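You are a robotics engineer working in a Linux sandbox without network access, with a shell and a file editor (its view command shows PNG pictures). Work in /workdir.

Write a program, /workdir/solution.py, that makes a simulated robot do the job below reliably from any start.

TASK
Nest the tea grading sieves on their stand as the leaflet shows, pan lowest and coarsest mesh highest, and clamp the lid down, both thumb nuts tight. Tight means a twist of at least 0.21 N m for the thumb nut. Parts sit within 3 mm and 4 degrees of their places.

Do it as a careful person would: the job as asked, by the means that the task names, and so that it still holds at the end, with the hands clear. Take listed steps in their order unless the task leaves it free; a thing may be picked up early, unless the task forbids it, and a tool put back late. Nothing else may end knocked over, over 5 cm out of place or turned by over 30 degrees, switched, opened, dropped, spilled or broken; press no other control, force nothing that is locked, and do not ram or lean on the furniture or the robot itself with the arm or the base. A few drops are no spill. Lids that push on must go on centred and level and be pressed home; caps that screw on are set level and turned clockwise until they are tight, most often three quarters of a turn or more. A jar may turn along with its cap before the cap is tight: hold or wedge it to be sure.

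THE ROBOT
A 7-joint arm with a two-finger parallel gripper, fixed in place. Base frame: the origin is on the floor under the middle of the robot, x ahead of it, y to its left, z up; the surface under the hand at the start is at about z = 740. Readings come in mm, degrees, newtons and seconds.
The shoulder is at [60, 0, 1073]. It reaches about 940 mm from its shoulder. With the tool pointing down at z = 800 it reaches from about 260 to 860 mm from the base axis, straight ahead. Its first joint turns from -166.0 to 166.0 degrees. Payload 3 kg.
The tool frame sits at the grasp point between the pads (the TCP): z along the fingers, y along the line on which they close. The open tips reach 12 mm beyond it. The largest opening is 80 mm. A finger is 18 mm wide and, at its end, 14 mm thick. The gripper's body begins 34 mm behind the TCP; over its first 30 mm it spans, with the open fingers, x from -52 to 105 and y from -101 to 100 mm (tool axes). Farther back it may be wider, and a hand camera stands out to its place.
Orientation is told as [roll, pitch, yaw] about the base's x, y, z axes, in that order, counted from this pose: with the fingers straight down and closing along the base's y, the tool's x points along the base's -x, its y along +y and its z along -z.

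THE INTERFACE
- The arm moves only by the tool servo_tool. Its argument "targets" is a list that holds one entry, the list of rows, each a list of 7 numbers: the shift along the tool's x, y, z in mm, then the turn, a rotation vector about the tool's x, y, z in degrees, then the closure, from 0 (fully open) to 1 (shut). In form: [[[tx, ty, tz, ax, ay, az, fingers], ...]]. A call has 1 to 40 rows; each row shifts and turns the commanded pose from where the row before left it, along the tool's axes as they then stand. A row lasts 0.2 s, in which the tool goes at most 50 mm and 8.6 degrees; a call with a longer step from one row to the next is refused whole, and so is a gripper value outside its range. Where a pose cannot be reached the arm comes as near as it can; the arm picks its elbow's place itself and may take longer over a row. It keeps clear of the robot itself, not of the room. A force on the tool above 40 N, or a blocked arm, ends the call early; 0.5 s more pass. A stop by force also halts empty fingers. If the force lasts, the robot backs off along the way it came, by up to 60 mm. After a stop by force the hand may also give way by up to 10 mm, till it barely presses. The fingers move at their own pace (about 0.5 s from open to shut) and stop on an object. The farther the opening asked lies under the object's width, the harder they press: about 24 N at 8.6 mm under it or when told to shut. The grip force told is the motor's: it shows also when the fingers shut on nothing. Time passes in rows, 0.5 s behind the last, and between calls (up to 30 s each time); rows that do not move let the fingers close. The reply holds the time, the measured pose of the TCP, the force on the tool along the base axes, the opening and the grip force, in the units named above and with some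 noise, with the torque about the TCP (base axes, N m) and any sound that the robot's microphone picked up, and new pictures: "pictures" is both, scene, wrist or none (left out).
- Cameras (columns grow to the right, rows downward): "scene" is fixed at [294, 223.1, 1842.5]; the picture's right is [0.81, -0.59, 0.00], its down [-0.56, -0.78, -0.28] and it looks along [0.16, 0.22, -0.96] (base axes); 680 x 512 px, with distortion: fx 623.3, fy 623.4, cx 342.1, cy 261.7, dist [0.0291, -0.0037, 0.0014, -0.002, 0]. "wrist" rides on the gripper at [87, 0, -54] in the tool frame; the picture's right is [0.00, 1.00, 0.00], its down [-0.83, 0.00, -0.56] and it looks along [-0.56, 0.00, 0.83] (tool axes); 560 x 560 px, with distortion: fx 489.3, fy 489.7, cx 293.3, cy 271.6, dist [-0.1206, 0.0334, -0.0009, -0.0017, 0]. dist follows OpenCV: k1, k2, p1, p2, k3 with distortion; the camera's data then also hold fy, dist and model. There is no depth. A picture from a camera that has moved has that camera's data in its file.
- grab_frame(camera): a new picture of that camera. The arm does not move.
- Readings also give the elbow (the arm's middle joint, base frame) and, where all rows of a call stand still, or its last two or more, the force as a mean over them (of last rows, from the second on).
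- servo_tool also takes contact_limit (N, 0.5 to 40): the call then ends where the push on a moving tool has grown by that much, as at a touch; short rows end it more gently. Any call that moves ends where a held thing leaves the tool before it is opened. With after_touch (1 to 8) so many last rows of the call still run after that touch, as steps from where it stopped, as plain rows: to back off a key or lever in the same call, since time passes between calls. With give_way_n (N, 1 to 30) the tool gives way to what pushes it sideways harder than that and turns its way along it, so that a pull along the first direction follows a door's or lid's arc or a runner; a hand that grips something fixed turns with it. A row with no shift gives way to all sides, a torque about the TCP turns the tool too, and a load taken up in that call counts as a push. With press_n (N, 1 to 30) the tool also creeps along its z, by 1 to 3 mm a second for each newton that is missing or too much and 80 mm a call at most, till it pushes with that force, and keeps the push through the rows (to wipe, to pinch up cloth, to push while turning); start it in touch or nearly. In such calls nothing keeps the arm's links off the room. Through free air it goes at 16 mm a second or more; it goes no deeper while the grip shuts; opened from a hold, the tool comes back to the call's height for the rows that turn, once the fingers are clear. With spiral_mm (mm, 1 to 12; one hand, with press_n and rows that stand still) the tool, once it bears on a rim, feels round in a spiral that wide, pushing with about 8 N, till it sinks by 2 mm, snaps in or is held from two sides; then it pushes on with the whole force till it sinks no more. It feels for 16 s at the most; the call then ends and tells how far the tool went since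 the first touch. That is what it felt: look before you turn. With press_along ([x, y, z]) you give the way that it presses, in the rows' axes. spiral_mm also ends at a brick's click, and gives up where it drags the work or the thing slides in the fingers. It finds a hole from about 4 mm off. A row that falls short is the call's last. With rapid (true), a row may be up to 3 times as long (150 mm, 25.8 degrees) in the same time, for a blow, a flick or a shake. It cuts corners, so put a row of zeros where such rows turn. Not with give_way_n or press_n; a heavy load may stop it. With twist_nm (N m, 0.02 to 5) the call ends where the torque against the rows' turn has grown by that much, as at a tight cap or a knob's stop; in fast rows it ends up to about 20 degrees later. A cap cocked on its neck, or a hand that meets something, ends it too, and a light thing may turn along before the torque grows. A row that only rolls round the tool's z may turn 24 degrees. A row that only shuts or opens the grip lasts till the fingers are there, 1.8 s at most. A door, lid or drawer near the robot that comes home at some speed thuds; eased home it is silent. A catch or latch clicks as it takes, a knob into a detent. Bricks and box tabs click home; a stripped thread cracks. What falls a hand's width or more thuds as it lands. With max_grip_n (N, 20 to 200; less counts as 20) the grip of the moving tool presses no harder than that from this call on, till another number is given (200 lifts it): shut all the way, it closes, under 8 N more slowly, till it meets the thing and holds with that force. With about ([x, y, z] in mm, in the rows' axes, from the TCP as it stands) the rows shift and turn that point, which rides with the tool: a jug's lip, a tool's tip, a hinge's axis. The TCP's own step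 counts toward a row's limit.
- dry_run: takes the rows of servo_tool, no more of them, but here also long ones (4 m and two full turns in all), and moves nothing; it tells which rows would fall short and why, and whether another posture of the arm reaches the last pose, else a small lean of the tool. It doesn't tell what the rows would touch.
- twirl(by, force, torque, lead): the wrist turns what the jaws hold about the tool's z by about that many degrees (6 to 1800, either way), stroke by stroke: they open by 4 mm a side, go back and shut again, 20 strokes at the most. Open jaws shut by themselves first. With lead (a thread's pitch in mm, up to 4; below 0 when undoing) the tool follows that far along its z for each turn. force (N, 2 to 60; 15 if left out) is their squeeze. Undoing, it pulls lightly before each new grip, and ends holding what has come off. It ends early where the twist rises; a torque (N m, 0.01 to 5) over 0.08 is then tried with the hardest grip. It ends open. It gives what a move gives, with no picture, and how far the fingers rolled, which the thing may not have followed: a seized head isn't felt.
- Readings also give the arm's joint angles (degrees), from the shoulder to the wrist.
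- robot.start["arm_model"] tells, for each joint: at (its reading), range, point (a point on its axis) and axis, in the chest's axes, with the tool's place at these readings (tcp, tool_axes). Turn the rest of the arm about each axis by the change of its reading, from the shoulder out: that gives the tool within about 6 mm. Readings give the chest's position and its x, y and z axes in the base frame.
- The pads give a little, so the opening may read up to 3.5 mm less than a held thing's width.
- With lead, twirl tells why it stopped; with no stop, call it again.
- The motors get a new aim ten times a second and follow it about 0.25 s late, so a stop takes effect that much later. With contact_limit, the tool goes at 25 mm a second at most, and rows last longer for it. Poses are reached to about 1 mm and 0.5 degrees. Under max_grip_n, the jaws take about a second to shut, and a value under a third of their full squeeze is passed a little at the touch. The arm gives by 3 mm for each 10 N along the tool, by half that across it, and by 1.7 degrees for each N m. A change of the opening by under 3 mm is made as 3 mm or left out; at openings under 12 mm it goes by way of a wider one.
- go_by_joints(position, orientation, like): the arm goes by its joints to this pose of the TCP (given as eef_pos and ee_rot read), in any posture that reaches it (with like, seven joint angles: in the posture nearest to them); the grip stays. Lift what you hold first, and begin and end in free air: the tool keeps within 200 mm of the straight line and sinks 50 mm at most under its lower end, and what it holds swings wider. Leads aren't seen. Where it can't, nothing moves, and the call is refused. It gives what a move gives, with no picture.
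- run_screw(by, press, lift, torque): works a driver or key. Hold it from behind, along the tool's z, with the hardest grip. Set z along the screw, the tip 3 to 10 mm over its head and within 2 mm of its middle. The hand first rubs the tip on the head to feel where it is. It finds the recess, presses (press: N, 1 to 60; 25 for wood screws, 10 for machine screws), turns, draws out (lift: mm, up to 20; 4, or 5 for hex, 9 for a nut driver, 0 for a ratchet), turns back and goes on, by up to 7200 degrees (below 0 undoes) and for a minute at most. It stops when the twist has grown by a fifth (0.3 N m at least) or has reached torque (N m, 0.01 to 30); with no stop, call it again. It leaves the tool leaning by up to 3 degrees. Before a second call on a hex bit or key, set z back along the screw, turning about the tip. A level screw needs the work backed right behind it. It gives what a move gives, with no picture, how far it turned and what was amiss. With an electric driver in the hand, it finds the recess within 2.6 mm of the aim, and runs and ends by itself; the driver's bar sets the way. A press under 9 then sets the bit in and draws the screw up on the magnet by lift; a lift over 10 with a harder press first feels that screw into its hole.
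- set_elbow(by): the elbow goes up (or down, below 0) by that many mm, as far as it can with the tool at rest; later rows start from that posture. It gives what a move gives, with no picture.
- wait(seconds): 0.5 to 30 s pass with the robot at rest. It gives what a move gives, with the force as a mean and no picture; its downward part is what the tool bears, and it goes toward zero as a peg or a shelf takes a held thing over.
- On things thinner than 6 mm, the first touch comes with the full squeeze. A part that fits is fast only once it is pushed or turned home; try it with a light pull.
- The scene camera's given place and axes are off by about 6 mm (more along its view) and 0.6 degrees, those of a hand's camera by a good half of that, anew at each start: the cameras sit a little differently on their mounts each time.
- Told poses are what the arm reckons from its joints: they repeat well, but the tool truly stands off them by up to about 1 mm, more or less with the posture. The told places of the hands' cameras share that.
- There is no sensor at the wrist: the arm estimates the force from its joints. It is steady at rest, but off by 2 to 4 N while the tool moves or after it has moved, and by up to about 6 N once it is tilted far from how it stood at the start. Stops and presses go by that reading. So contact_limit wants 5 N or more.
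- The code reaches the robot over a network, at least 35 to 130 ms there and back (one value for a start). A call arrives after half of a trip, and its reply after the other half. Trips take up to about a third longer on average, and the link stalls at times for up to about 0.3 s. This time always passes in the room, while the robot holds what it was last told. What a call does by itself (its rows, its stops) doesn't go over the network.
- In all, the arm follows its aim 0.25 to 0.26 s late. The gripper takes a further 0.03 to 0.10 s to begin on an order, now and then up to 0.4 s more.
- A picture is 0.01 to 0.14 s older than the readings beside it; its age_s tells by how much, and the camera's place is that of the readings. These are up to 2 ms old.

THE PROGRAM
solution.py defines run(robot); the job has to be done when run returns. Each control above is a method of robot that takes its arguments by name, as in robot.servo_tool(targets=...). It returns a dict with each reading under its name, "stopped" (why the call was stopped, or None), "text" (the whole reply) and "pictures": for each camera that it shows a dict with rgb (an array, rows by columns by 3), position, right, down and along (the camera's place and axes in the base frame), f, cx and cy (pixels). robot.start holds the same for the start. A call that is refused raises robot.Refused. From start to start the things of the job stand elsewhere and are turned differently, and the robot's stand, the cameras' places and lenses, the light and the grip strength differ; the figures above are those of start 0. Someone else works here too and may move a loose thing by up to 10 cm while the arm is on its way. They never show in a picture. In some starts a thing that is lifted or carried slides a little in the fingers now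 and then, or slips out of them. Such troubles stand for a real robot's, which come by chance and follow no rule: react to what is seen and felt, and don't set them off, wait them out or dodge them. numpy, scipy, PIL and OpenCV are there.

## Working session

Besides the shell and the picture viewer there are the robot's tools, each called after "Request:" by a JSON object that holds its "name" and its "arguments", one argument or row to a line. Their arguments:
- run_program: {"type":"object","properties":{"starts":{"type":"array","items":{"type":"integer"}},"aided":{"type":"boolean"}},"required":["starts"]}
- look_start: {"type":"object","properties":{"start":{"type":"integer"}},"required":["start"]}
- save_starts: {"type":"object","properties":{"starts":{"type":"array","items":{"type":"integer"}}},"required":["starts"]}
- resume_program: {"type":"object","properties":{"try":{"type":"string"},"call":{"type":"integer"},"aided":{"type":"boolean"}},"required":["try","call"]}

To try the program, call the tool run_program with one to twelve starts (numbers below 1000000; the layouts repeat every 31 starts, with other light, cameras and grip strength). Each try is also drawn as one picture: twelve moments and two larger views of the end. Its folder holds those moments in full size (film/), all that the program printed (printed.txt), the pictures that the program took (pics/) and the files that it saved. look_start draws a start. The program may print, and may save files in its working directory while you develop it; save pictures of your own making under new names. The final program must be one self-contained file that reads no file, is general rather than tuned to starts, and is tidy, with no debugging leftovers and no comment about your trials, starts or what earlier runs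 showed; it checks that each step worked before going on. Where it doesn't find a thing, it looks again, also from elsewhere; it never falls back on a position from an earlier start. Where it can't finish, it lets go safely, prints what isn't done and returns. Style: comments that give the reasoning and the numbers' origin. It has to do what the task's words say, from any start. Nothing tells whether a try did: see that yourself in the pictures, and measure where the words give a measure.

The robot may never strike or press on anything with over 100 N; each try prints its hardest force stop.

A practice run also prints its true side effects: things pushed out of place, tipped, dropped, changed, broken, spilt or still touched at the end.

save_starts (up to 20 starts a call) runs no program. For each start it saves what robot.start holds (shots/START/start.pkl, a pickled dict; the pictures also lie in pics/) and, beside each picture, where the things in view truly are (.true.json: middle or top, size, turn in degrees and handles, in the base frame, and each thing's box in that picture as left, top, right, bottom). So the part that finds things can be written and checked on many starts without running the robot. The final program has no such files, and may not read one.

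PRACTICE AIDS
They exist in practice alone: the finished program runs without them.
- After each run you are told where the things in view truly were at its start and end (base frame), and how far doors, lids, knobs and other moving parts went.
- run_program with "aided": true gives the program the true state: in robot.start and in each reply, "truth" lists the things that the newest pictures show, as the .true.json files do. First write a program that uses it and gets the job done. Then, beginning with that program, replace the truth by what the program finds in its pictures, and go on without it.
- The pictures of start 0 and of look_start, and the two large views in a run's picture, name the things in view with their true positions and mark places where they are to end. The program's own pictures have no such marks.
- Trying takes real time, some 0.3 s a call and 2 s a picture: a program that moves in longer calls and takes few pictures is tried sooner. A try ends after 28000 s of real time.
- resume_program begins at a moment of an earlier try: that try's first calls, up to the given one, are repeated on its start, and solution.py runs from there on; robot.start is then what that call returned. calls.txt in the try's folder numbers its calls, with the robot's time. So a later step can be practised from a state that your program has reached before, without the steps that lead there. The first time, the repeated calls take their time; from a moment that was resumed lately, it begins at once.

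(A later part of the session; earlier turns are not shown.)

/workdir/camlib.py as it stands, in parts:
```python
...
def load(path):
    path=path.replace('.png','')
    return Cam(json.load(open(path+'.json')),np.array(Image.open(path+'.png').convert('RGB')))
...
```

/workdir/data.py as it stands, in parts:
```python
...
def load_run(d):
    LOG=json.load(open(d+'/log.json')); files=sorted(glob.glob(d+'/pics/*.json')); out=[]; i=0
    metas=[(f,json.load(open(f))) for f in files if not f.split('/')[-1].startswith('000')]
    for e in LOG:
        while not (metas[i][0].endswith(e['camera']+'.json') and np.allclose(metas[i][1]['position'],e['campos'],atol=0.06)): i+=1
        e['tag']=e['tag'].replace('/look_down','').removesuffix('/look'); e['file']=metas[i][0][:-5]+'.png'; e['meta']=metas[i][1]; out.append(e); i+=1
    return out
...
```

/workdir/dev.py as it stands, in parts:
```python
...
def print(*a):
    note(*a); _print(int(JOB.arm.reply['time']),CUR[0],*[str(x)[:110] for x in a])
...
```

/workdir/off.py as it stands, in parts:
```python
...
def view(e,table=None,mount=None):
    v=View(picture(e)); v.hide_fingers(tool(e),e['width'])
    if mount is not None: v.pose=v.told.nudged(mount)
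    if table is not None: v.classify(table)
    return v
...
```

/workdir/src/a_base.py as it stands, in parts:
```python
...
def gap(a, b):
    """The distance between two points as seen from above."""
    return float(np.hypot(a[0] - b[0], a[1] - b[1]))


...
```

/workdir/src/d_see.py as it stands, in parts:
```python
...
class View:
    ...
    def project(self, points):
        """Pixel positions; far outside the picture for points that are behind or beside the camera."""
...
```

```bash
cd /workdir && awk '$1>170' runs/025_start102/detail.txt | cut -c1-230 | head -30; ls runs/025_start92/pics | tail -40 | tr '\n' ' '; cat data.py
```

```text
  170.4   pic 28 stack/assemble/look
  170.4   locate green sieve True 0.90 [660.8 114.2 804.7] tilt 0.3 in stand [ 0.8  0.1 64.7] ERR [0.8 1.2 0.7] truetilt 0
  175.3   pic 29 stack/assemble/g/find/confirm/look_at/look
  175.3   observe ['yellow sieve [789.2 449.6 740. ] 0 ERR [0.2 1.6 0. ] truetilt 0', 'red sieve [573.4 315.7 740. ] 0 ERR [1.4 0.7 0. ] truetilt 0']
  175.3 found yellow sieve [789.2 449.6 740. ]
  184.6   pic 30 stack/assemble/g/pick/look
  184.6   locate yellow sieve True 0.91 [788.6 449.1 740.5] tilt 0.0 in stand [128.3 335.1   0.5] ERR [-0.4  1.1  0.5] truetilt 0
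  186.6   pic 31 stack/assemble/g/pick/look
  186.6   locate yellow sieve False 0.00 [788.6 449.1 740.5] tilt 0.0 in stand [128.3 335.1   0.5] ERR [-86.4   2.1   0.5] truetilt 0
  186.6 Trouble: the yellow sieve has moved
  193.2   pic 32 look_at/look
  193.2   follow True 0.73 [660.1 114.2 740. ] -0.0
  196.4   pic 33 stack/assemble/g/find/confirm/look_at/look
  196.4   observe ['yellow sieve [875.4 448.7 740. ] 0 ERR [0.4 1.7 0. ] truetilt 0', 'red sieve [573.4 315.7 740.1] 0 ERR [1.4 0.7 0.1] truetilt 0']
  197.7   pic 34 stack/assemble/g/find/confirm/look_at/look
  197.7   observe ['yellow sieve [875.5 448.6 740. ] 0 ERR [0.5 1.6 0. ] truetilt 0', 'red sieve [573.7 315.6 740. ] 0 ERR [1.7 0.6 0. ] truetilt 0']
  197.7 found yellow sieve [875.5 448.6 740. ]
  197.7 Trouble: there is no room to grip the yellow sieve
  201.3   pic 35 look_at/look
  201.3   follow True 0.75 [660.1 114.2 740. ] -0.0
  204.5   pic 36 stack/assemble/g/find/confirm/look_at/look
  204.5   observe ['yellow sieve [875.8 448.4 740. ] 0 ERR [0.8 1.4 0. ] truetilt 0', 'red sieve [573.6 315.5 740.1] 0 ERR [1.6 0.5 0.1] truetilt 0']
  204.5 found yellow sieve [875.8 448.4 740. ]
  204.5 Trouble: there is no room to grip the yellow sieve
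  208.1   pic 37 look_at/look
  208.1   follow True 0.73 [660.1 114.2 740. ] -0.0
  211.3   pic 38 stack/assemble/g/find/confirm/look_at/look
  211.3   observe ['yellow sieve [875.8 448.5 740. ] 0 ERR [0.8 1.5 0. ] truetilt 0', 'red sieve [573.6 315.5 740.1] 0 ERR [1.6 0.5 0.1] truetilt 0']
  211.3 found yellow sieve [875.8 448.5 740. ]
  211.3 Trouble: there is no room to grip the yellow sieve
377_wrist.json 377_wrist.png 379_wrist.json 379_wrist.png 383_wrist.json 383_wrist.png 385_wrist.json 385_wrist.png 389_wrist.json 389_wrist.png 391_wrist.json 391_wrist.png 395_wrist.json 395_wrist.png 397_wrist.json 397_wrist.png 400_wrist.json 400_wrist.png 402_wrist.json 402_wrist.png 407_wrist.json 407_wrist.png 409_wrist.json 409_wrist.png 412_wrist.json 412_wrist.png 414_wrist.json 414_wrist.png 418_wrist.json 418_wrist.png 420_wrist.json 420_wrist.png 424_wrist.json 424_wrist.png 426_wrist.json 426_wrist.png 430_wrist.json 430_wrist.png 432_wrist.json 432_wrist.png import json,glob,numpy as np
from PIL import Image
def load_run(d):
    LOG=json.load(open(d+'/log.json')); files=sorted(glob.glob(d+'/pics/*.json')); out=[]; i=0
    metas=[(f,json.load(open(f))) for f in files if not f.split('/')[-1].startswith('000')]
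    for e in LOG:
        while not (metas[i][0].endswith(e['camera']+'.json') and np.allclose(metas[i][1]['position'],e['campos'],atol=0.06)): i+=1
        e['tag']=e['tag'].replace('/look_down','').removesuffix('/look'); e['file']=metas[i][0][:-5]+'.png'; e['meta']=metas[i][1]; out.append(e); i+=1
    return out
def picture(e):
    p=dict(e['meta']); p['rgb']=np.array(Image.open(e['file']).convert('RGB')); return p
```

```bash
cd /workdir && cat > t_moves.py <<'EOF'
import json,numpy as np,glob
for d in sorted(glob.glob('runs/*/log.json')):
    L=json.load(open(d)); pos={}
    for e in L:
        for t in e['truth']:
            n=t['name']
            if n in('thumb nut','leaflet','bar rest','clamp bar'): continue
            c=np.array(t['centre'])
            if n in pos and c[2]<760 and pos[n][0][2]<760 and np.hypot(*(c-pos[n][0])[:2])>25 and e['width']>15 and '/pick' in e['tag']:
                r=lambda p:np.hypot(p[0]-60,p[1])
                print(d[5:-9],n,e['time'],pos[n][0],c,'moved',round(np.hypot(*(c-pos[n][0])[:2])),'r',round(r(pos[n][0])),'->',round(r(c)))
            pos[n]=(c,e['time'])
EOF
python t_moves.py; python - <<'EOF'
import json,glob,numpy as np
out={}
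for s in range(31):
    for t in json.load(open(f'/workdir/shots/{s}/pics/000_scene.true.json'))if 1 else []:
        if isinstance(t,dict): out.setdefault(t['name'],[]).append(round(np.hypot(t['centre'][0]-60,t['centre'][1])))
for k,v in out.items(): print(k,sorted(v)[:2],sorted(v)[-10:])
EOF
```

```text
013_start41 blue sieve 102.3 [326. 327. 756.] [316. 400. 756.] moved 74 r 422 -> 475
013_start42 brass pan 60.9 [ 704. -510.  756.] [ 760. -518.  756.] moved 57 r 821 -> 871
013_start45 blue sieve 104.3 [617. 307. 756.] [558. 299. 756.] moved 60 r 636 -> 581
014_start48 blue sieve 116.8 [415. 648. 756.] [487. 680. 756.] moved 79 r 739 -> 803
014_start52 yellow sieve 191.7 [741. 364. 756.] [684. 370. 756.] moved 57 r 772 -> 725
017_start53 blue sieve 111.1 [437. 672. 756.] [376. 643. 756.] moved 68 r 771 -> 716
017_start54 green sieve 140.4 [ 634. -225.  756.] [ 562. -190.  756.] moved 80 r 617 -> 537
017_start59 brass pan 78.7 [ 734. -426.  756.] [ 724. -493.  756.] moved 68 r 797 -> 827
020_start64 brass pan 78.2 [ 421. -663.  756.] [ 457. -715.  756.] moved 63 r 755 -> 818
020_start65 yellow sieve 184.4 [155. 801. 756.] [213. 798. 756.] moved 58 r 807 -> 813
020_start68 red sieve 291.9 [435. 262. 756.] [475. 231. 756.] moved 51 r 457 -> 475
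025_start101 yellow sieve 199.8 [301. 687. 756.] [291. 746. 756.] moved 60 r 728 -> 781
025_start102 yellow sieve 186.6 [789. 448. 756.] [875. 447. 756.] moved 86 r 856 -> 930
025_start73 yellow sieve 189.8 [835. 161. 756.] [756. 122. 756.] moved 88 r 792 -> 707
025_start91 yellow sieve 194.4 [643. 507. 756.] [682. 455. 756.] moved 65 r 773 -> 771
```

```bash
cd /workdir && python - <<'EOF'
from off import *
L=load_run('runs/025_start92')
ims=[]
for i in (77,78,80,81,82):
    e=L[i]; v=view(e,mount=np.array(e['mount'])); n=[t for t in e['truth'] if t['name']=='thumb nut']
    t=min(n,key=lambda t:gap(t['centre'],e['p'])) if n else None
    print(i,t)
    c=v.project(np.array(t['centre'])) if t else (280,440)
    c=np.clip(np.array(c).astype(int),100,460); ims.append(cv2.resize(v.rgb[c[1]-100:c[1]+100,c[0]-100:c[0]+100].astype(np.uint8),(280,280))[...,::-1])
cv2.imwrite('v/flip.png',np.hstack(ims))
EOF
```

```text
77 {'name': 'thumb nut', 'centre': [578.0, -334.0, 748.0], 'size': [32.0, 32.0, 17.0], 'yaw': -34.0, 'tilt': 0, 'foot_top_z': [740.0, 757.0]}
78 {'name': 'thumb nut', 'centre': [592.0, -355.0, 757.0], 'size': [32.0, 32.0, 17.0], 'yaw': 76.0, 'tilt': 112, 'foot_top_z': [734.0, 779.0]}
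80 {'name': 'thumb nut', 'centre': [603.0, -370.0, 748.0], 'size': [32.0, 32.0, 17.0], 'yaw': 101.0, 'tilt': 180, 'foot_top_z': [740.0, 757.0]}
81 {'name': 'thumb nut', 'centre': [603.0, -370.0, 748.0], 'size': [32.0, 32.0, 17.0], 'yaw': 101.0, 'tilt': 180, 'foot_top_z': [740.0, 757.0]}
82 {'name': 'thumb nut', 'centre': [603.0, -370.0, 748.0], 'size': [32.0, 32.0, 17.0], 'yaw': 101.0, 'tilt': 180, 'foot_top_z': [740.0, 757.0]}
```

View /workdir/v/flip.png

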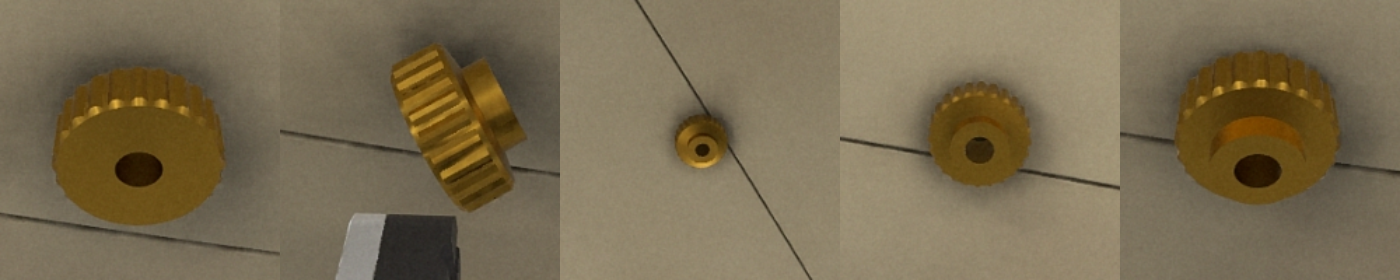

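```bash
cd /workdir && wc -l src/*.py && cat src/a_base.py src/b_arm.py
```

```text
  142 src/a_base.py
  187 src/b_arm.py
  293 src/c_plan.py
  235 src/d_see.py
  181 src/e_fit.py
  217 src/f_eyes.py
  333 src/g_job.py
 1588 total
"""Nest the tea sieves on their stand, put the lid and the clamp bar on, and tighten both thumb nuts.

Lengths are in mm, angles in degrees and forces in N, in the base frame unless a name says otherwise.
"""
import itertools

import cv2
import numpy as np
from scipy.spatial.transform import Rotation

# ----------------------------------------------------------------------------------------------
# The kit. Sizes are those of the parts, measured in close pictures; heights count from a part's foot.
# ----------------------------------------------------------------------------------------------
TABLE = 740.0                                # the work surface, as the robot's description gives it
# The leaflet's order. The bands read 1, 1.4, 2, 2.8 and 4 mm, so the coarsest mesh ends highest.
STACK = ("pan", "blue sieve", "green sieve", "yellow sieve", "orange sieve", "red sieve", "lid")
RING_RADIUS, RING_INSIDE, RING_HEIGHT, RIM_BEVEL = 52.0, 48.6, 32.0, 2.0
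SKIRT = 8.0                                  # the narrower foot that enters the ring below
PITCH = RING_HEIGHT - SKIRT                  # what each nested ring adds to the stack
WALL_RADIUS = (RING_RADIUS + RING_INSIDE) / 2
OUTER_BAND, INNER_BAND = (11.0, 27.0), (17.0, 26.0)    # the heights of a sieve's coloured bands
LID_PLATE, LID_HEIGHT, KNOB_RADIUS = 11.0, 27.0, 20.8
BAR_LENGTH, BAR_WIDTH, BAR_HEIGHT, BAR_HOLE = 196.0, 28.0, 10.0, 5.3
REST_LENGTH, REST_WIDTH, REST_HEIGHT = 100.0, 40.0, 13.0
NUT_RADIUS, NUT_BOSS, NUT_HEIGHT, NUT_HOLE = 16.0, 6.4, 17.0, 4.3
PLATE_LENGTH, PLATE_WIDTH, PLATE_HEIGHT = 210.0, 136.0, 16.0
POST_OFFSET, POST_RADIUS, POST_SHOULDER = 80.0, 7.5, 188.0
SEAT_RADIUS, SEAT_TOP = 55.8, 23.0           # the ring on the plate that takes the pan
STUD_RADIUS, STUD_TIP, STUD_TOP, THREAD_PITCH = 4.0, 2.8, 219.0, 1.25
LEAFLET_WIDTH, LEAFLET_LENGTH, LEAFLET_LEAN = 422.0, 300.0, 60.0

UP = np.array([0.0, 0.0, 1.0])
TOOL_DOWN = np.diag([-1.0, 1.0, -1.0])       # the tool's axes at roll = pitch = yaw = 0


class Trouble(Exception):
    """A step did not work out; the caller may look again and repeat it."""


# ----------------------------------------------------------------------------------------------
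# Geometry
# ----------------------------------------------------------------------------------------------
def turn(axis, angle):
    return Rotation.from_rotvec(np.asarray(axis, float) * angle, degrees=True).as_matrix()


def unit(vector):
    return vector / np.linalg.norm(vector)


def heading(angle):
    return np.array([np.cos(np.radians(angle)), np.sin(np.radians(angle)), 0.0])


def bearing(vector):
    return float(np.degrees(np.arctan2(vector[1], vector[0])))


def wrap(angle, period=360.0):
    return (angle + period / 2) % period - period / 2


def gap(a, b):
    """The distance between two points as seen from above."""
    return float(np.hypot(a[0] - b[0], a[1] - b[1]))


def at_height(point, z):
    return np.array([point[0], point[1], z], float)


def circle(radius, z, count=36):
    a = np.linspace(0, 2 * np.pi, count, endpoint=False)
    return np.c_[radius * np.cos(a), radius * np.sin(a), np.full(count, float(z))]


def grid(*axes):
    return np.stack(np.meshgrid(*axes, indexing="ij"), -1).reshape(-1, len(axes)).astype(float)


class Pose:
    """A place p and axes R (columns). `a @ b` is b, given in a's frame, in a's parent frame."""

    def __init__(self, p, R=None):
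        self.p = np.array(p, float)
        self.R = np.eye(3) if R is None else np.array(R, float)

    def __matmul__(self, other):
        return Pose(self.p + self.R @ other.p, self.R @ other.R)

    def inverse(self):
        return Pose(-self.R.T @ self.p, self.R.T)

    def apply(self, points):
        return np.asarray(points, float) @ self.R.T + self.p

    def local(self, points):
        return (np.asarray(points, float) - self.p) @ self.R

    def shifted(self, by):
        return Pose(self.p + by, self.R)

    def at(self, z):
        return Pose(at_height(self.p, z), self.R)

    def nudged(self, six):
        """Shifted by six[:3] and turned by the rotation vector six[3:], both in its own axes."""
        return self @ Pose(six[:3], turn(six[3:], 1.0))

    def angle_to(self, other):
        return float(np.degrees(Rotation.from_matrix(self.R.T @ other.R).magnitude()))

    def towards(self, other, share):
        vector = Rotation.from_matrix(self.R.T @ other.R).as_rotvec(degrees=True)
        return Pose(self.p + share * (other.p - self.p), self.R @ turn(vector, share))

    @property
    def yaw(self):
        """The turn about the vertical, for a part and for the tool alike."""
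        return bearing(self.R[:, 1]) - 90.0

    @property
    def tilt(self):
        return float(np.degrees(np.arccos(min(1.0, abs(self.R[2, 2])))))


def upright(point, yaw=0.0):
    return Pose(point, turn(UP, yaw))


def tool_down(point, yaw):
    return Pose(point, turn(UP, yaw) @ TOOL_DOWN)


def steps(poses, shift, angle):
    """The poses that cut the way through `poses` into steps of at most this shift and angle."""
    out = []
    for a, b in zip(poses, poses[1:]):
        count = int(np.ceil(max(np.linalg.norm(b.p - a.p) / shift, a.angle_to(b) / angle, 1e-6)))
        out += [a.towards(b, (i + 1) / count) for i in range(count)]
    return out


# ----------------------------------------------------------------------------------------------
# The arm
# ----------------------------------------------------------------------------------------------
class Kinematics:
    """The arm's chain as robot.start describes it, always solved with the elbow straight up."""

    def __init__(self, start):
        model = start["arm_model"]
        chest = Pose(start["chest position"], np.array(start["chest axes"]).T)
        self.zero = np.array(model["at"], float)
        self.limits = np.array(model["range"], float)
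        self.points = chest.apply(model["point"])
        self.axes = np.array(model["axis"]) @ chest.R.T
        self.axes /= np.linalg.norm(self.axes, axis=1)[:, None]
        self.tool = chest @ Pose(model["tcp"], Rotation.from_matrix(np.array(model["tool_axes"]).T).as_matrix())
        self.shoulder = self.points[1]

    def forward(self, angles):
        """The tool's pose, and a point on each joint's axis with that axis."""
        turns = Rotation.from_rotvec(self.axes * (angles - self.zero)[:, None], degrees=True).as_matrix()
        R, p = np.eye(3), np.zeros(3)
        points, axes = np.empty((7, 3)), np.empty((7, 3))
        for i in range(7):
            points[i], axes[i] = R @ self.points[i] + p, R @ self.axes[i]
            R = R @ turns[i]
            p = points[i] - R @ self.points[i]
        return Pose(p, R) @ self.tool, points, axes

    def azimuth(self, point):
        return bearing(point - self.shoulder)

    def wrist(self, pose):
        """The wrist's centre, and the way from there along the forearm.

        The centre lies 210 mm up the tool, then 88 mm square to that towards the elbow. The elbow is 327 mm
        from the shoulder and 393 mm from the wrist, and the forearm's axis passes it 12 degrees higher.
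        """
        top, axis = pose.p - 210.0 * pose.R[:, 2], pose.R[:, 2]
        forearm = unit(at_height(self.shoulder - top, 0.0))
        for _ in range(1 if pose.tilt < 3.0 else 4):
            back = self.shoulder - top - 88.0 * unit(forearm - (forearm @ axis) * axis)
            length = np.linalg.norm(back)
            rise = np.arccos(np.clip((length ** 2 + 393.0 ** 2 - 327.0 ** 2) / (2 * length * 393.0), -1, 1)) + np.radians(12.0)
            forearm = np.cos(rise) * back / length + np.sin(rise) * unit(UP - back[2] * back / length ** 2)
        return self.shoulder - back, forearm

    def stretch(self, pose):
        """From the shoulder to the wrist's centre: 719 mm with the arm straight."""
        return float(np.linalg.norm(self.wrist(pose)[0] - self.shoulder))

    def roll(self, pose):
        """About what the last joint reads at this pose."""
        middle = self.limits[6].mean()
        return middle + wrap(-bearing(pose.local(self.wrist(pose)[0])) - middle)

    def within_reach(self, pose):
        """A quick test. Under 225 mm of stretch the elbow is folded to its stop."""
        return 225.0 < self.stretch(pose) < 712.0 and abs(self.roll(pose) - self.limits[6].mean()) < 156.0

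    def inverse(self, pose):
        """The joint angles of this pose with the third joint at 0, or None."""
        angles = np.array([self.azimuth(pose.p), 25.0, 0.0, 115.0, 0.0, 40.0, self.roll(pose)])
        free = [0, 1, 3, 4, 5, 6]
        for _ in range(40):
            tool, points, axes = self.forward(angles)
            # 300 mm of shift weigh as much as one radian of turn.
            error = np.r_[(pose.p - tool.p) / 300.0, Rotation.from_matrix(pose.R @ tool.R.T).as_rotvec()]
            if np.linalg.norm(error) < 1e-3:
                inside = (angles > self.limits[:, 0] + 2).all() and (angles < self.limits[:, 1] - 2).all()
                return angles if inside else None
            J = np.vstack([np.cross(axes, tool.p - points).T / 300.0, axes.T])[:, free]
            step = np.degrees(np.linalg.solve(J.T @ J + 1e-4 * np.eye(6), J.T @ error))
            angles[free] += step * min(1.0, 20.0 / np.abs(step).max())
        return None


class Arm:
    """Moves by absolute poses. servo_tool takes steps from the commanded pose, so that is kept as `aim`."""

    SPEED = 110.0    # mm/s. The stop by force comes 0.25 s late; at this pace a collision stays under 100 N.
    TOUCH = 6.0      # N. The force reading wanders by up to 4 N while the tool moves.
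    PUSH = 10.0      # N. Enough to slide a nut over the chamfer of its stud.

    def __init__(self, robot):
        self.robot = robot
        self.kin = Kinematics(robot.start)
        self.closure = 0.0
        self.squeeze = 0.0    # the hardest grip so far
        self.read(robot.start)
        self.aim = self.pose

    def read(self, reply):
        self.reply = reply
        self.pose = Pose(reply["eef_pos"],
                         Rotation.from_euler("xyz", reply["ee_rot"], degrees=True).as_matrix() @ TOOL_DOWN)
        self.width = float(reply["width"])
        self.squeeze = max(self.squeeze, reply["finger_force"])
        return reply

    def miss(self, goal):
        return float(np.linalg.norm(self.pose.p - goal.p))

    def send(self, poses, **options):
        """One servo_tool call, a row for each pose. Returns why it stopped, or None."""
        rows = []
        for a, b in zip([self.aim] + poses, poses):
            step = a.inverse() @ b
            vector = Rotation.from_matrix(step.R).as_rotvec(degrees=True)
            rows.append([float(v) for v in (*step.p, *vector, self.closure)])
        stopped = self.read(self.robot.servo_tool(targets=[rows], **options))["stopped"]
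        # A stop, a press or a row that falls short leaves the commanded pose where the tool is.
        lost = stopped or "press_n" in options or self.miss(poses[-1]) > 3.0 or self.pose.angle_to(poses[-1]) > 1.5
        self.aim = self.pose if lost else poses[-1]
        return stopped

    def move(self, *goals, speed=SPEED, wary=False):
        """Straight lines through free air; raises Trouble where the tool does not arrive.

        A wary move is slow and ends at a light touch.
        """
        poses = steps([self.aim, *goals], 4.0 if wary else speed * 0.2, 8.0)
        for first in range(0, len(poses), 40):
            part = poses[first:first + 40]
            stopped = self.send(part, **({"contact_limit": self.PUSH} if wary else {}))
            if stopped:
                raise Trouble(stopped)
            if self.miss(part[-1]) > 8.0:
                raise Trouble("the arm fell short of a pose")

    def settle(self, goal, tolerance=0.45):
        """Move, then take out what friction in the joints has left over (up to 1 mm)."""
        self.move(goal, speed=60.0)
        for _ in range(3):
            if gap(self.pose.p, goal.p) < tolerance and self.pose.angle_to(goal) < 0.4:
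                break
            share = self.pose.towards(goal, 0.8)
            self.move(self.aim @ (self.pose.inverse() @ share))

    def feel(self, by, force=TOUCH):
        """Shift slowly and stop at a touch. Returns whether there was one."""
        stopped = self.send(steps([self.aim, self.aim.shifted(by)], 3.0, 8.0)[:40], contact_limit=force)
        if stopped and "force" not in stopped:
            raise Trouble(stopped)
        return bool(stopped)

    def ease_in(self):
        """Press down and feel round until what the hand holds sinks into its place."""
        if not self.send([self.aim] * 5, press_n=8, spiral_mm=4, press_along=(-self.aim.R[2]).tolist()):
            # Only a stop sets the commanded pose back to the measured one; it may be several mm off now.
            self.jump(self.pose, self.reply["joint angles"])

    def jump(self, goal, like=None):
        """Go by the joints, high over the work. This also puts the elbow back up: it wanders in servo rows."""
        angles = self.kin.inverse(goal) if like is None else np.array(like)
        if angles is None:
            raise Trouble("a pose is out of reach")
        rpy = Rotation.from_matrix(goal.R @ TOOL_DOWN).as_euler("xyz", degrees=True)
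        try:
            reply = self.robot.go_by_joints(position=goal.p.tolist(), orientation=rpy.tolist(), like=angles.tolist())
        except self.robot.Refused:
            # The same way in servo rows, kept from sinking under its lower end.
            way = [self.kin.forward(between)[0] for between in np.linspace(self.reply["joint angles"], angles, 12)]
            floor = min(self.aim.p[2], goal.p[2])
            return self.move(*[pose.at(max(pose.p[2], floor)) for pose in way[1:-1]], goal)
        self.read(reply)
        self.aim = goal if self.miss(goal) < 3.0 else self.pose
        if reply["stopped"] or self.miss(goal) > 8.0:
            raise Trouble(reply["stopped"] or "the arm fell short of a pose")

    def jaws(self, opening):
        self.closure = float(np.clip(1.0 - opening / 80.0, 0.0, 1.0))
        self.send([self.aim] * 2)

    def twirl(self, angle, opening):
        """Turn the nut between the fingers, clockwise from above. Returns whether the full torque was reached."""
        # Tight is 0.21 N m, and the torque read from the joints is good to about 0.1. Under 26 N of squeeze the
        # fingers slide over the ribs soon after 0.35; from about 0.5 on the loose stand turns along.
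        torque = float(np.clip(self.squeeze / 75.0, 0.35, 0.4))
        roll = self.reply["joint angles"][6]
        reply = self.read(self.robot.twirl(by=angle, force=25, torque=torque, lead=float(np.sign(angle)) * THREAD_PITCH))
        self.aim = self.pose
        self.jaws(opening)
        # The last stroke may end over half a turn on, where the shorter way back is barred by the joint's stop.
        back = np.array([0, 0, 0, 0, 0, roll - reply["joint angles"][6]])
        self.move(self.aim.nudged(back / 2), self.aim.nudged(back))
        return "torque asked for" in (reply["stopped"] or "")
```

```bash
cd /workdir && cat src/c_plan.py
```

```text
# ----------------------------------------------------------------------------------------------
# Room to move: the hand is a set of boxes and capsules, what stands about is a cloud of balls
# ----------------------------------------------------------------------------------------------
# (x, y and z ranges in the tool's axes), from the robot's description and pictures of the hand.
HAND_BOXES = np.array([
    [[-24, 24], [-104, 104], [-62, -34]],      # the body, thinner at its lower end
    [[-35, 35], [-104, 104], [-152, -62]],     # the body, and the grip on the last link
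    [[-53, -20], [-19, 19], [-98, -34]],       # the box on its back
    [[70, 112], [-17, 17], [-86, -39]],        # the camera
    [[30, 80], [-8, 8], [-112, -62]],          # the camera's stalk
], float)
HAND_CORNERS = np.vstack([grid(*box) for box in HAND_BOXES])
HIGH = TABLE + 330.0    # travel by the joints may sink 50 mm; the tips then still clear the 260 mm leaflet
TIGHT = 3.0             # with less clearance than this, the hand goes by touch

# Half the width, half the length and the height of each kind of part.
SIZES = {
    "pan": (RING_RADIUS, RING_RADIUS, RING_HEIGHT),
    "sieve": (RING_RADIUS, RING_RADIUS, RING_HEIGHT),
    "lid": (RING_RADIUS, RING_RADIUS, LID_HEIGHT),
    "nut": (NUT_RADIUS, NUT_RADIUS, NUT_HEIGHT),
    "bar": (BAR_WIDTH / 2, BAR_LENGTH / 2, BAR_HEIGHT),
    "rest": (REST_WIDTH / 2, REST_LENGTH / 2, REST_HEIGHT),
}


def box_distance(points, boxes):
    """The least distance from each point to the boxes, below 0 inside one."""
    out = np.abs(points[:, None] - boxes.mean(2)) - (boxes[..., 1] - boxes[..., 0]) / 2
    return (np.linalg.norm(np.maximum(out, 0), axis=2) + np.minimum(out.max(2), 0)).min(1)


def line_distance(points, a, b):
    share = np.clip((points - a) @ (b - a) / ((b - a) @ (b - a)), 0, 1)
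    return np.linalg.norm(points - a - share[:, None] * (b - a), axis=1)


def balls(points, radius):
    return np.c_[points, np.full(len(points), float(radius))]


def board(along, across):
    """Points of the leaflet in its own frame, from their places on the leaning sheet."""
    return grid(along, across, [0]) @ turn([0, 1, 0], -LEAFLET_LEAN).T


class Part:
    """A loose thing. Its pose has the origin under its middle, z up, and y along a bar."""

    def __init__(self, kind, pose):
        self.kind = kind
        self.name = kind        # a sieve's name gains its colour once that has been seen
        self.pose = pose
        self.placed = False

    def outline(self):
        """Points on its edges and its top, in its own frame."""
        x, y, top = SIZES[self.kind]
        if self.kind in ("bar", "rest"):
            return grid(np.linspace(-x, x, 3), np.linspace(-y, y, int(y / 5)), [0, top])
        if self.kind == "lid":
            return np.vstack([circle(x, LID_PLATE), circle(36, LID_PLATE, 18), circle(KNOB_RADIUS, top, 14)])
        return np.vstack([circle(x, top, int(x)), circle(x, top / 3, int(x)), circle(x / 2, top, 8)])

    def distance(self, points):
        """From points given in its own frame to its hull."""
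        x, y, top = SIZES[self.kind]
        if self.kind in ("bar", "rest"):
            return box_distance(points, np.array([[[-x, x], [-y, y], [0, top]]]))
        out = np.c_[np.hypot(points[:, 0], points[:, 1]) - x, np.abs(points[:, 2] - top / 2) - top / 2]
        return np.linalg.norm(np.maximum(out, 0), axis=1) + np.minimum(out.max(1), 0)

    def overlaps(self, other):
        """Whether the two would stand in the same place, so that one must be a wrong or an old sighting."""
        if "rest" in (self.kind, other.kind):
            return False
        return any(a.distance(a.pose.local([b.pose.p]) * [1, 1, 0])[0] < SIZES[b.kind][0] / 2
                   for a, b in ((self, other), (other, self)))

    def shown(self, view):
        """The share of its outline that a picture shows. A bar is as good as hidden without both its holes."""
        holes = self.pose.apply(grid([0], [-POST_OFFSET, POST_OFFSET], [BAR_HEIGHT]))
        if self.kind == "bar" and not view.inside(view.project(holes), 2.0).all():
            return 0.0
        return view.inside(view.project(self.pose.apply(self.outline())), 2.0).mean()


class Grip:
    """A way to hold a part: the tool's pose, the part's pose in the tool, and the opening on the way there."""

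    def __init__(self, pose, held, opening, cost):
        self.pose, self.held, self.opening, self.cost = pose, held, opening, cost
        self.room = None        # the least clearance on the way down to it, once that is worked out


class Room:
    """What is known to stand on the table, and the plans that keep the arm clear of it."""

    def __init__(self, kin):
        self.kin = kin
        self.stand = None      # origin under the seat's middle, x away from the robot, y through the posts
        self.leaflet = None    # origin in the middle of its lower edge, x towards its back
        self.parts = []

    def seat(self, level):
        """The foot of the part at this level of the stack: the pan's is 0, the lid's 6."""
        return self.stand.shifted(UP * (PLATE_HEIGHT + level * PITCH))

    def stud(self, side):
        """The top of the left (1) or the right (-1) stud."""
        return self.stand @ Pose([0.0, side * POST_OFFSET, STUD_TOP])

    def cloud(self, without=None):
        """Everything but one part. The bar's rest is left out with it: the fingers stay above the rest."""
        found = [balls(part.pose.apply(part.outline()), 1.0) for part in self.parts
                 if part is not without and not (part.kind == "rest" and without and without.kind == "bar")]
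        plate = grid(np.linspace(-1, 1, 12) * PLATE_WIDTH / 2, np.linspace(-1, 1, 18) * PLATE_LENGTH / 2,
                     [PLATE_HEIGHT])
        posts = grid([0], [-POST_OFFSET, POST_OFFSET], np.arange(POST_SHOULDER - POST_RADIUS, PLATE_HEIGHT, -7))
        studs = grid([0], [-POST_OFFSET, POST_OFFSET], np.arange(STUD_TOP - STUD_RADIUS, POST_SHOULDER, -5))
        found += [balls(self.stand.apply(plate), 0.0), balls(self.stand.apply(posts), POST_RADIUS),
                  balls(self.stand.apply(studs), STUD_RADIUS)]
        if self.leaflet is not None:
            sheet = board(np.linspace(0, LEAFLET_LENGTH, 21), np.linspace(-1, 1, 29) * LEAFLET_WIDTH / 2)
            found.append(balls(self.leaflet.apply(sheet), 8.0))    # its place is known to about that much
        return np.vstack(found)

    def clearance(self, pose, opening, cloud, load=None):
        """The least gap between the cloud and the hand, the wrist and the load (a part and its pose in the tool)."""
        least = pose.apply(HAND_CORNERS)[:, 2].min() - TABLE
        cloud = cloud[np.hypot(*(cloud[:, :2] - pose.p[:2]).T) < 330.0]
        if not len(cloud):
            return least
        points = cloud[:, :3]
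        # A finger is 18 by 14 mm at its end and 27 mm thick at its root.
        fingers = [[[-10, 10], sorted([s * opening / 2, s * (opening / 2 + thick)]), z]
                   for s in (-1, 1) for thick, z in ((14, [-7, 12]), (27, [-34, -7]))]
        gaps = box_distance(pose.local(points), np.vstack([HAND_BOXES, fingers]))
        # The last two links stand along the tool. The forearm's fork passes the wrist's centre on the left.
        wrist, forearm = self.kin.wrist(pose)
        left = unit(np.cross(pose.R[:, 2], wrist - pose.p))
        for a, b, radius in ((pose.apply([0, 0, -150]), pose.apply([0, 0, -250]), 48.0),
                             (pose.apply([0, 0, -210]), wrist, 55.0),
                             (wrist, wrist + 75.0 * left, 62.0),
                             (wrist + 75.0 * left, wrist + 260.0 * forearm, 62.0)):
            gaps = np.minimum(gaps, line_distance(points, a, b) - radius)
        if load is not None:
            part, held = load
            gaps = np.minimum(gaps, part.distance((pose @ held).local(points)))
        return min(least, float((gaps - cloud[:, 3]).min()))

    def way_clearance(self, poses, opening, cloud, load=None, needed=-np.inf):
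        """The least clearance along a way; gives up as soon as that is under what is needed."""
        least = np.inf
        for pose in poses[:1] + steps(poses, 14.0, 7.0):
            if not self.kin.within_reach(pose):
                return -np.inf
            least = min(least, self.clearance(pose, opening, cloud, load))
            if least < needed:
                break
        return least

    def above(self, pose, z):
        """The pose at another height, drawn in or out where that would be beyond the arm's reach."""
        stretch, outward = self.kin.stretch(pose), heading(self.kin.azimuth(pose.p))
        pose = pose.at(z)
        for _ in range(120):
            if self.kin.stretch(pose) > np.clip(stretch, 700.0, 710.0):
                pose = pose.shifted(-3.0 * outward)
            elif self.kin.stretch(pose) < np.clip(stretch, 227.0, 245.0):
                pose = pose.shifted(3.0 * outward)
            else:
                break
        return pose

    def column(self, pose):
        """The way up from a pose to the height of travel. A tool that leans far backs out from under the stack."""
        heights = [z for z in pose.p[2] + np.array([40.0, 90.0, 140.0, 220.0]) if z < HIGH - 5.0]
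        back = at_height(pose.R[:, 2] / pose.R[2, 2], 0.0) * (pose.tilt > 25.0)
        return [pose] + [self.above(pose.shifted(back * np.clip(z - pose.p[2] - 40.0, 0.0, 100.0)), z)
                         for z in heights + [max(HIGH, pose.p[2])]]

    def best(self, options, cloud, needed=TIGHT, ample=14.0):
        """The option with the least cost, counting a lack of room as one, that can be reached from above."""
        choice, lowest = None, np.inf
        for grip in sorted(options, key=lambda option: option.cost):
            if grip.cost >= lowest:
                break
            enough = max(needed, ample - (lowest - grip.cost))
            if self.way_clearance([grip.pose], grip.opening, cloud) < enough:
                continue
            way = self.column(grip.pose)
            grip.room = self.way_clearance(way, grip.opening, cloud, needed=enough)
            cost = grip.cost + max(0.0, ample - grip.room) + 6.0 * max(0.0, TIGHT - grip.room)
            if (grip.room >= enough and cost < lowest
                    and all(self.kin.inverse(pose) is not None for pose in (way[0], way[-1]))):
                choice, lowest = grip, cost
        return choice

    def strain(self, pose):
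        """A cost for poses near the ends of the elbow's or the last joint's range, where the arm follows badly."""
        stretch = self.kin.stretch(pose)
        return (0.3 * max(0.0, stretch - 690.0, 260.0 - stretch)
                + 0.2 * max(0.0, abs(self.kin.roll(pose) - self.kin.limits[6].mean()) - 135.0))

    def ring_grips(self, part):
        """A ring is wider than the jaws, so one finger goes inside and they pinch its wall.

        Where an upright tool cannot get at it, the tool leans away from the ring's middle. The pads then tip
        the ring up until its wall lies flat on them, so it sits in the hand just the same.
        """
        outward = self.kin.azimuth(part.pose.p) - part.pose.yaw
        for swing, side, lean in itertools.product(range(-180, 180, 10), (-1, 1), (0, 6, 11, 16, 21)):
            inward = heading(outward + swing)
            # The pads are 17 mm tall, so they lie on the wall with the TCP 8 mm under the rim. A leaning tool
            # grips higher, to keep the hand's low end off the neighbours.
            depth = 8.0 if lean < 11 else 6.0
            square = tool_down(at_height(-WALL_RADIUS * inward, RING_HEIGHT - depth), outward + swing + 90.0 * side)
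            pose = part.pose @ Pose(square.p, turn(np.cross(inward, UP), lean) @ square.R)
            # Rings are let down by their near wall, so a like grip saves turning on the way.
            twist = abs(self.kin.roll(pose) + 90.0 * side)
            yield Grip(pose, square.inverse(), 22.0, 0.5 * lean + 0.03 * twist + self.strain(pose))

    def round_grips(self, part, height, opening, roll):
        """From above on a knob or a nut, best with the last joint at `roll`.

        A lean is about the line on which the jaws close, so the part stays upright on the table as they shut.
        """
        outward = self.kin.azimuth(part.pose.p) - part.pose.yaw
        for swing, lean in itertools.product(range(-180, 180, 5), (0, 10, -10, 20, -20, 30, -30, 40, 45, 50)):
            # A leaning finger's corner hangs up to 3 mm lower than its end.
            square = tool_down([0, 0, height + 0.09 * abs(lean)], outward + swing)
            grip = Pose(square.p, square.R @ turn([0, 1, 0], lean))
            pose = part.pose @ grip
            yield Grip(pose, grip.inverse(), opening,
                       (8.0 + 0.5 * abs(lean)) * bool(lean) + 0.03 * abs(self.kin.roll(pose) - roll)
                       + self.strain(pose))

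    def bar_grips(self, part, offsets):
        """Across the bar, the tips 1.5 mm over its underside, so that it can be set on a flat top.

        An offset is towards the camera, which then has the nearer hole in full view.
        """
        for (rank, offset), side in itertools.product(enumerate(offsets), (-1, 1)):
            square = tool_down([0, 0, 13.5], 90.0 * side)
            grip = Pose(square.p + offset * square.R[:, 0], square.R)
            pose = part.pose @ grip
            twist = abs(abs(self.kin.roll(pose)) - 90.0)
            yield Grip(pose, grip.inverse(), 46.0, rank + 0.01 * twist + self.strain(pose))

    def placings(self, part, held, foot, roll, opening):
        """The tool poses that put a held part on this foot, best with the last joint at `roll`."""
        for yaw in range(0, 360, 180 if part.kind == "bar" else 5):
            pose = foot @ upright([0, 0, 0], yaw) @ held.inverse()
            # Rings are let down by their near wall: the far one is harder to reach and close to the leaflet.
            if part.kind not in ("pan", "sieve") or self.stand.local(pose.p)[0] < -40.0:
                yield Grip(pose, held, opening, 0.02 * abs(self.kin.roll(pose) - roll) + self.strain(pose))

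    def carry(self, start, goal, part, held, opening):
        """A way for a held part from one pose in free air to another.

        It stays as low as the neighbours allow, so that a part that slips has the least way to fall, and
        rises only in front of its goal. Where no low way is free it goes over the posts.
        """
        cloud, load = self.cloud(part), (part, held)
        needed = min(8.0, min(self.clearance(p, opening, cloud, load) for p in (start, goal)) - 0.5)

        def route(*corners):
            # The last joint cannot go all the way round, so the turn is shared out by that joint's angle.
            points = np.vstack([np.linspace(a, b, 3)[1:] for a, b in zip(corners, corners[1:])])
            run = np.cumsum([gap(a, b) for a, b in zip([corners[0], *points], points)])
            rolls = np.interp(run, [0.0, max(run[-1], 1.0)], [self.kin.roll(start), self.kin.roll(goal)])
            return [tool_down(point, self.kin.azimuth(point) - roll) for point, roll in zip(points[:-1], rolls)]

        low = max(start.p[2], TABLE + RING_HEIGHT + 12.0 + max(held.p[2], 12.0))
        top = max(low, goal.p[2])
        first, last = [start, self.above(start, low)], [self.above(goal, top), goal]
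        straight = (gap(start.p, goal.p) < 60.0 or top == low) and abs(self.kin.roll(start) - self.kin.roll(goal)) < 120.0
        ways = [[start, self.above(start, top)] + last] if straight else []
        back = -self.stand.R[:, 0] if gap(goal.p, self.stand.p) < 110.0 else np.zeros(3)
        detours = [self.stand.apply([x, y, low - TABLE]) for x in (-150, -220, -290) for y in (-300, -200, 200, 300)]
        for distance, detour in itertools.product((130.0, 170.0), [None] + detours):
            front = goal.shifted(back * distance).at(low)
            middle = (first[-1].p + front.p) / 2 if detour is None else detour
            ways.append(first + route(first[-1].p, middle, front.p) + [front, front.at(top)] + last)
        ways.sort(key=lambda way: sum(np.linalg.norm(a.p - b.p) for a, b in zip(way, way[1:])))
        up, down = self.column(start), self.column(goal)
        ways.append(up + route(up[-1].p, (up[-1].p + down[-1].p) / 2, down[-1].p) + down[::-1])
        for way in ways:
            if self.way_clearance(way, opening, cloud, load, needed) >= needed:
                return way
        raise Trouble(f"there is no free way for the {part.name}")
```

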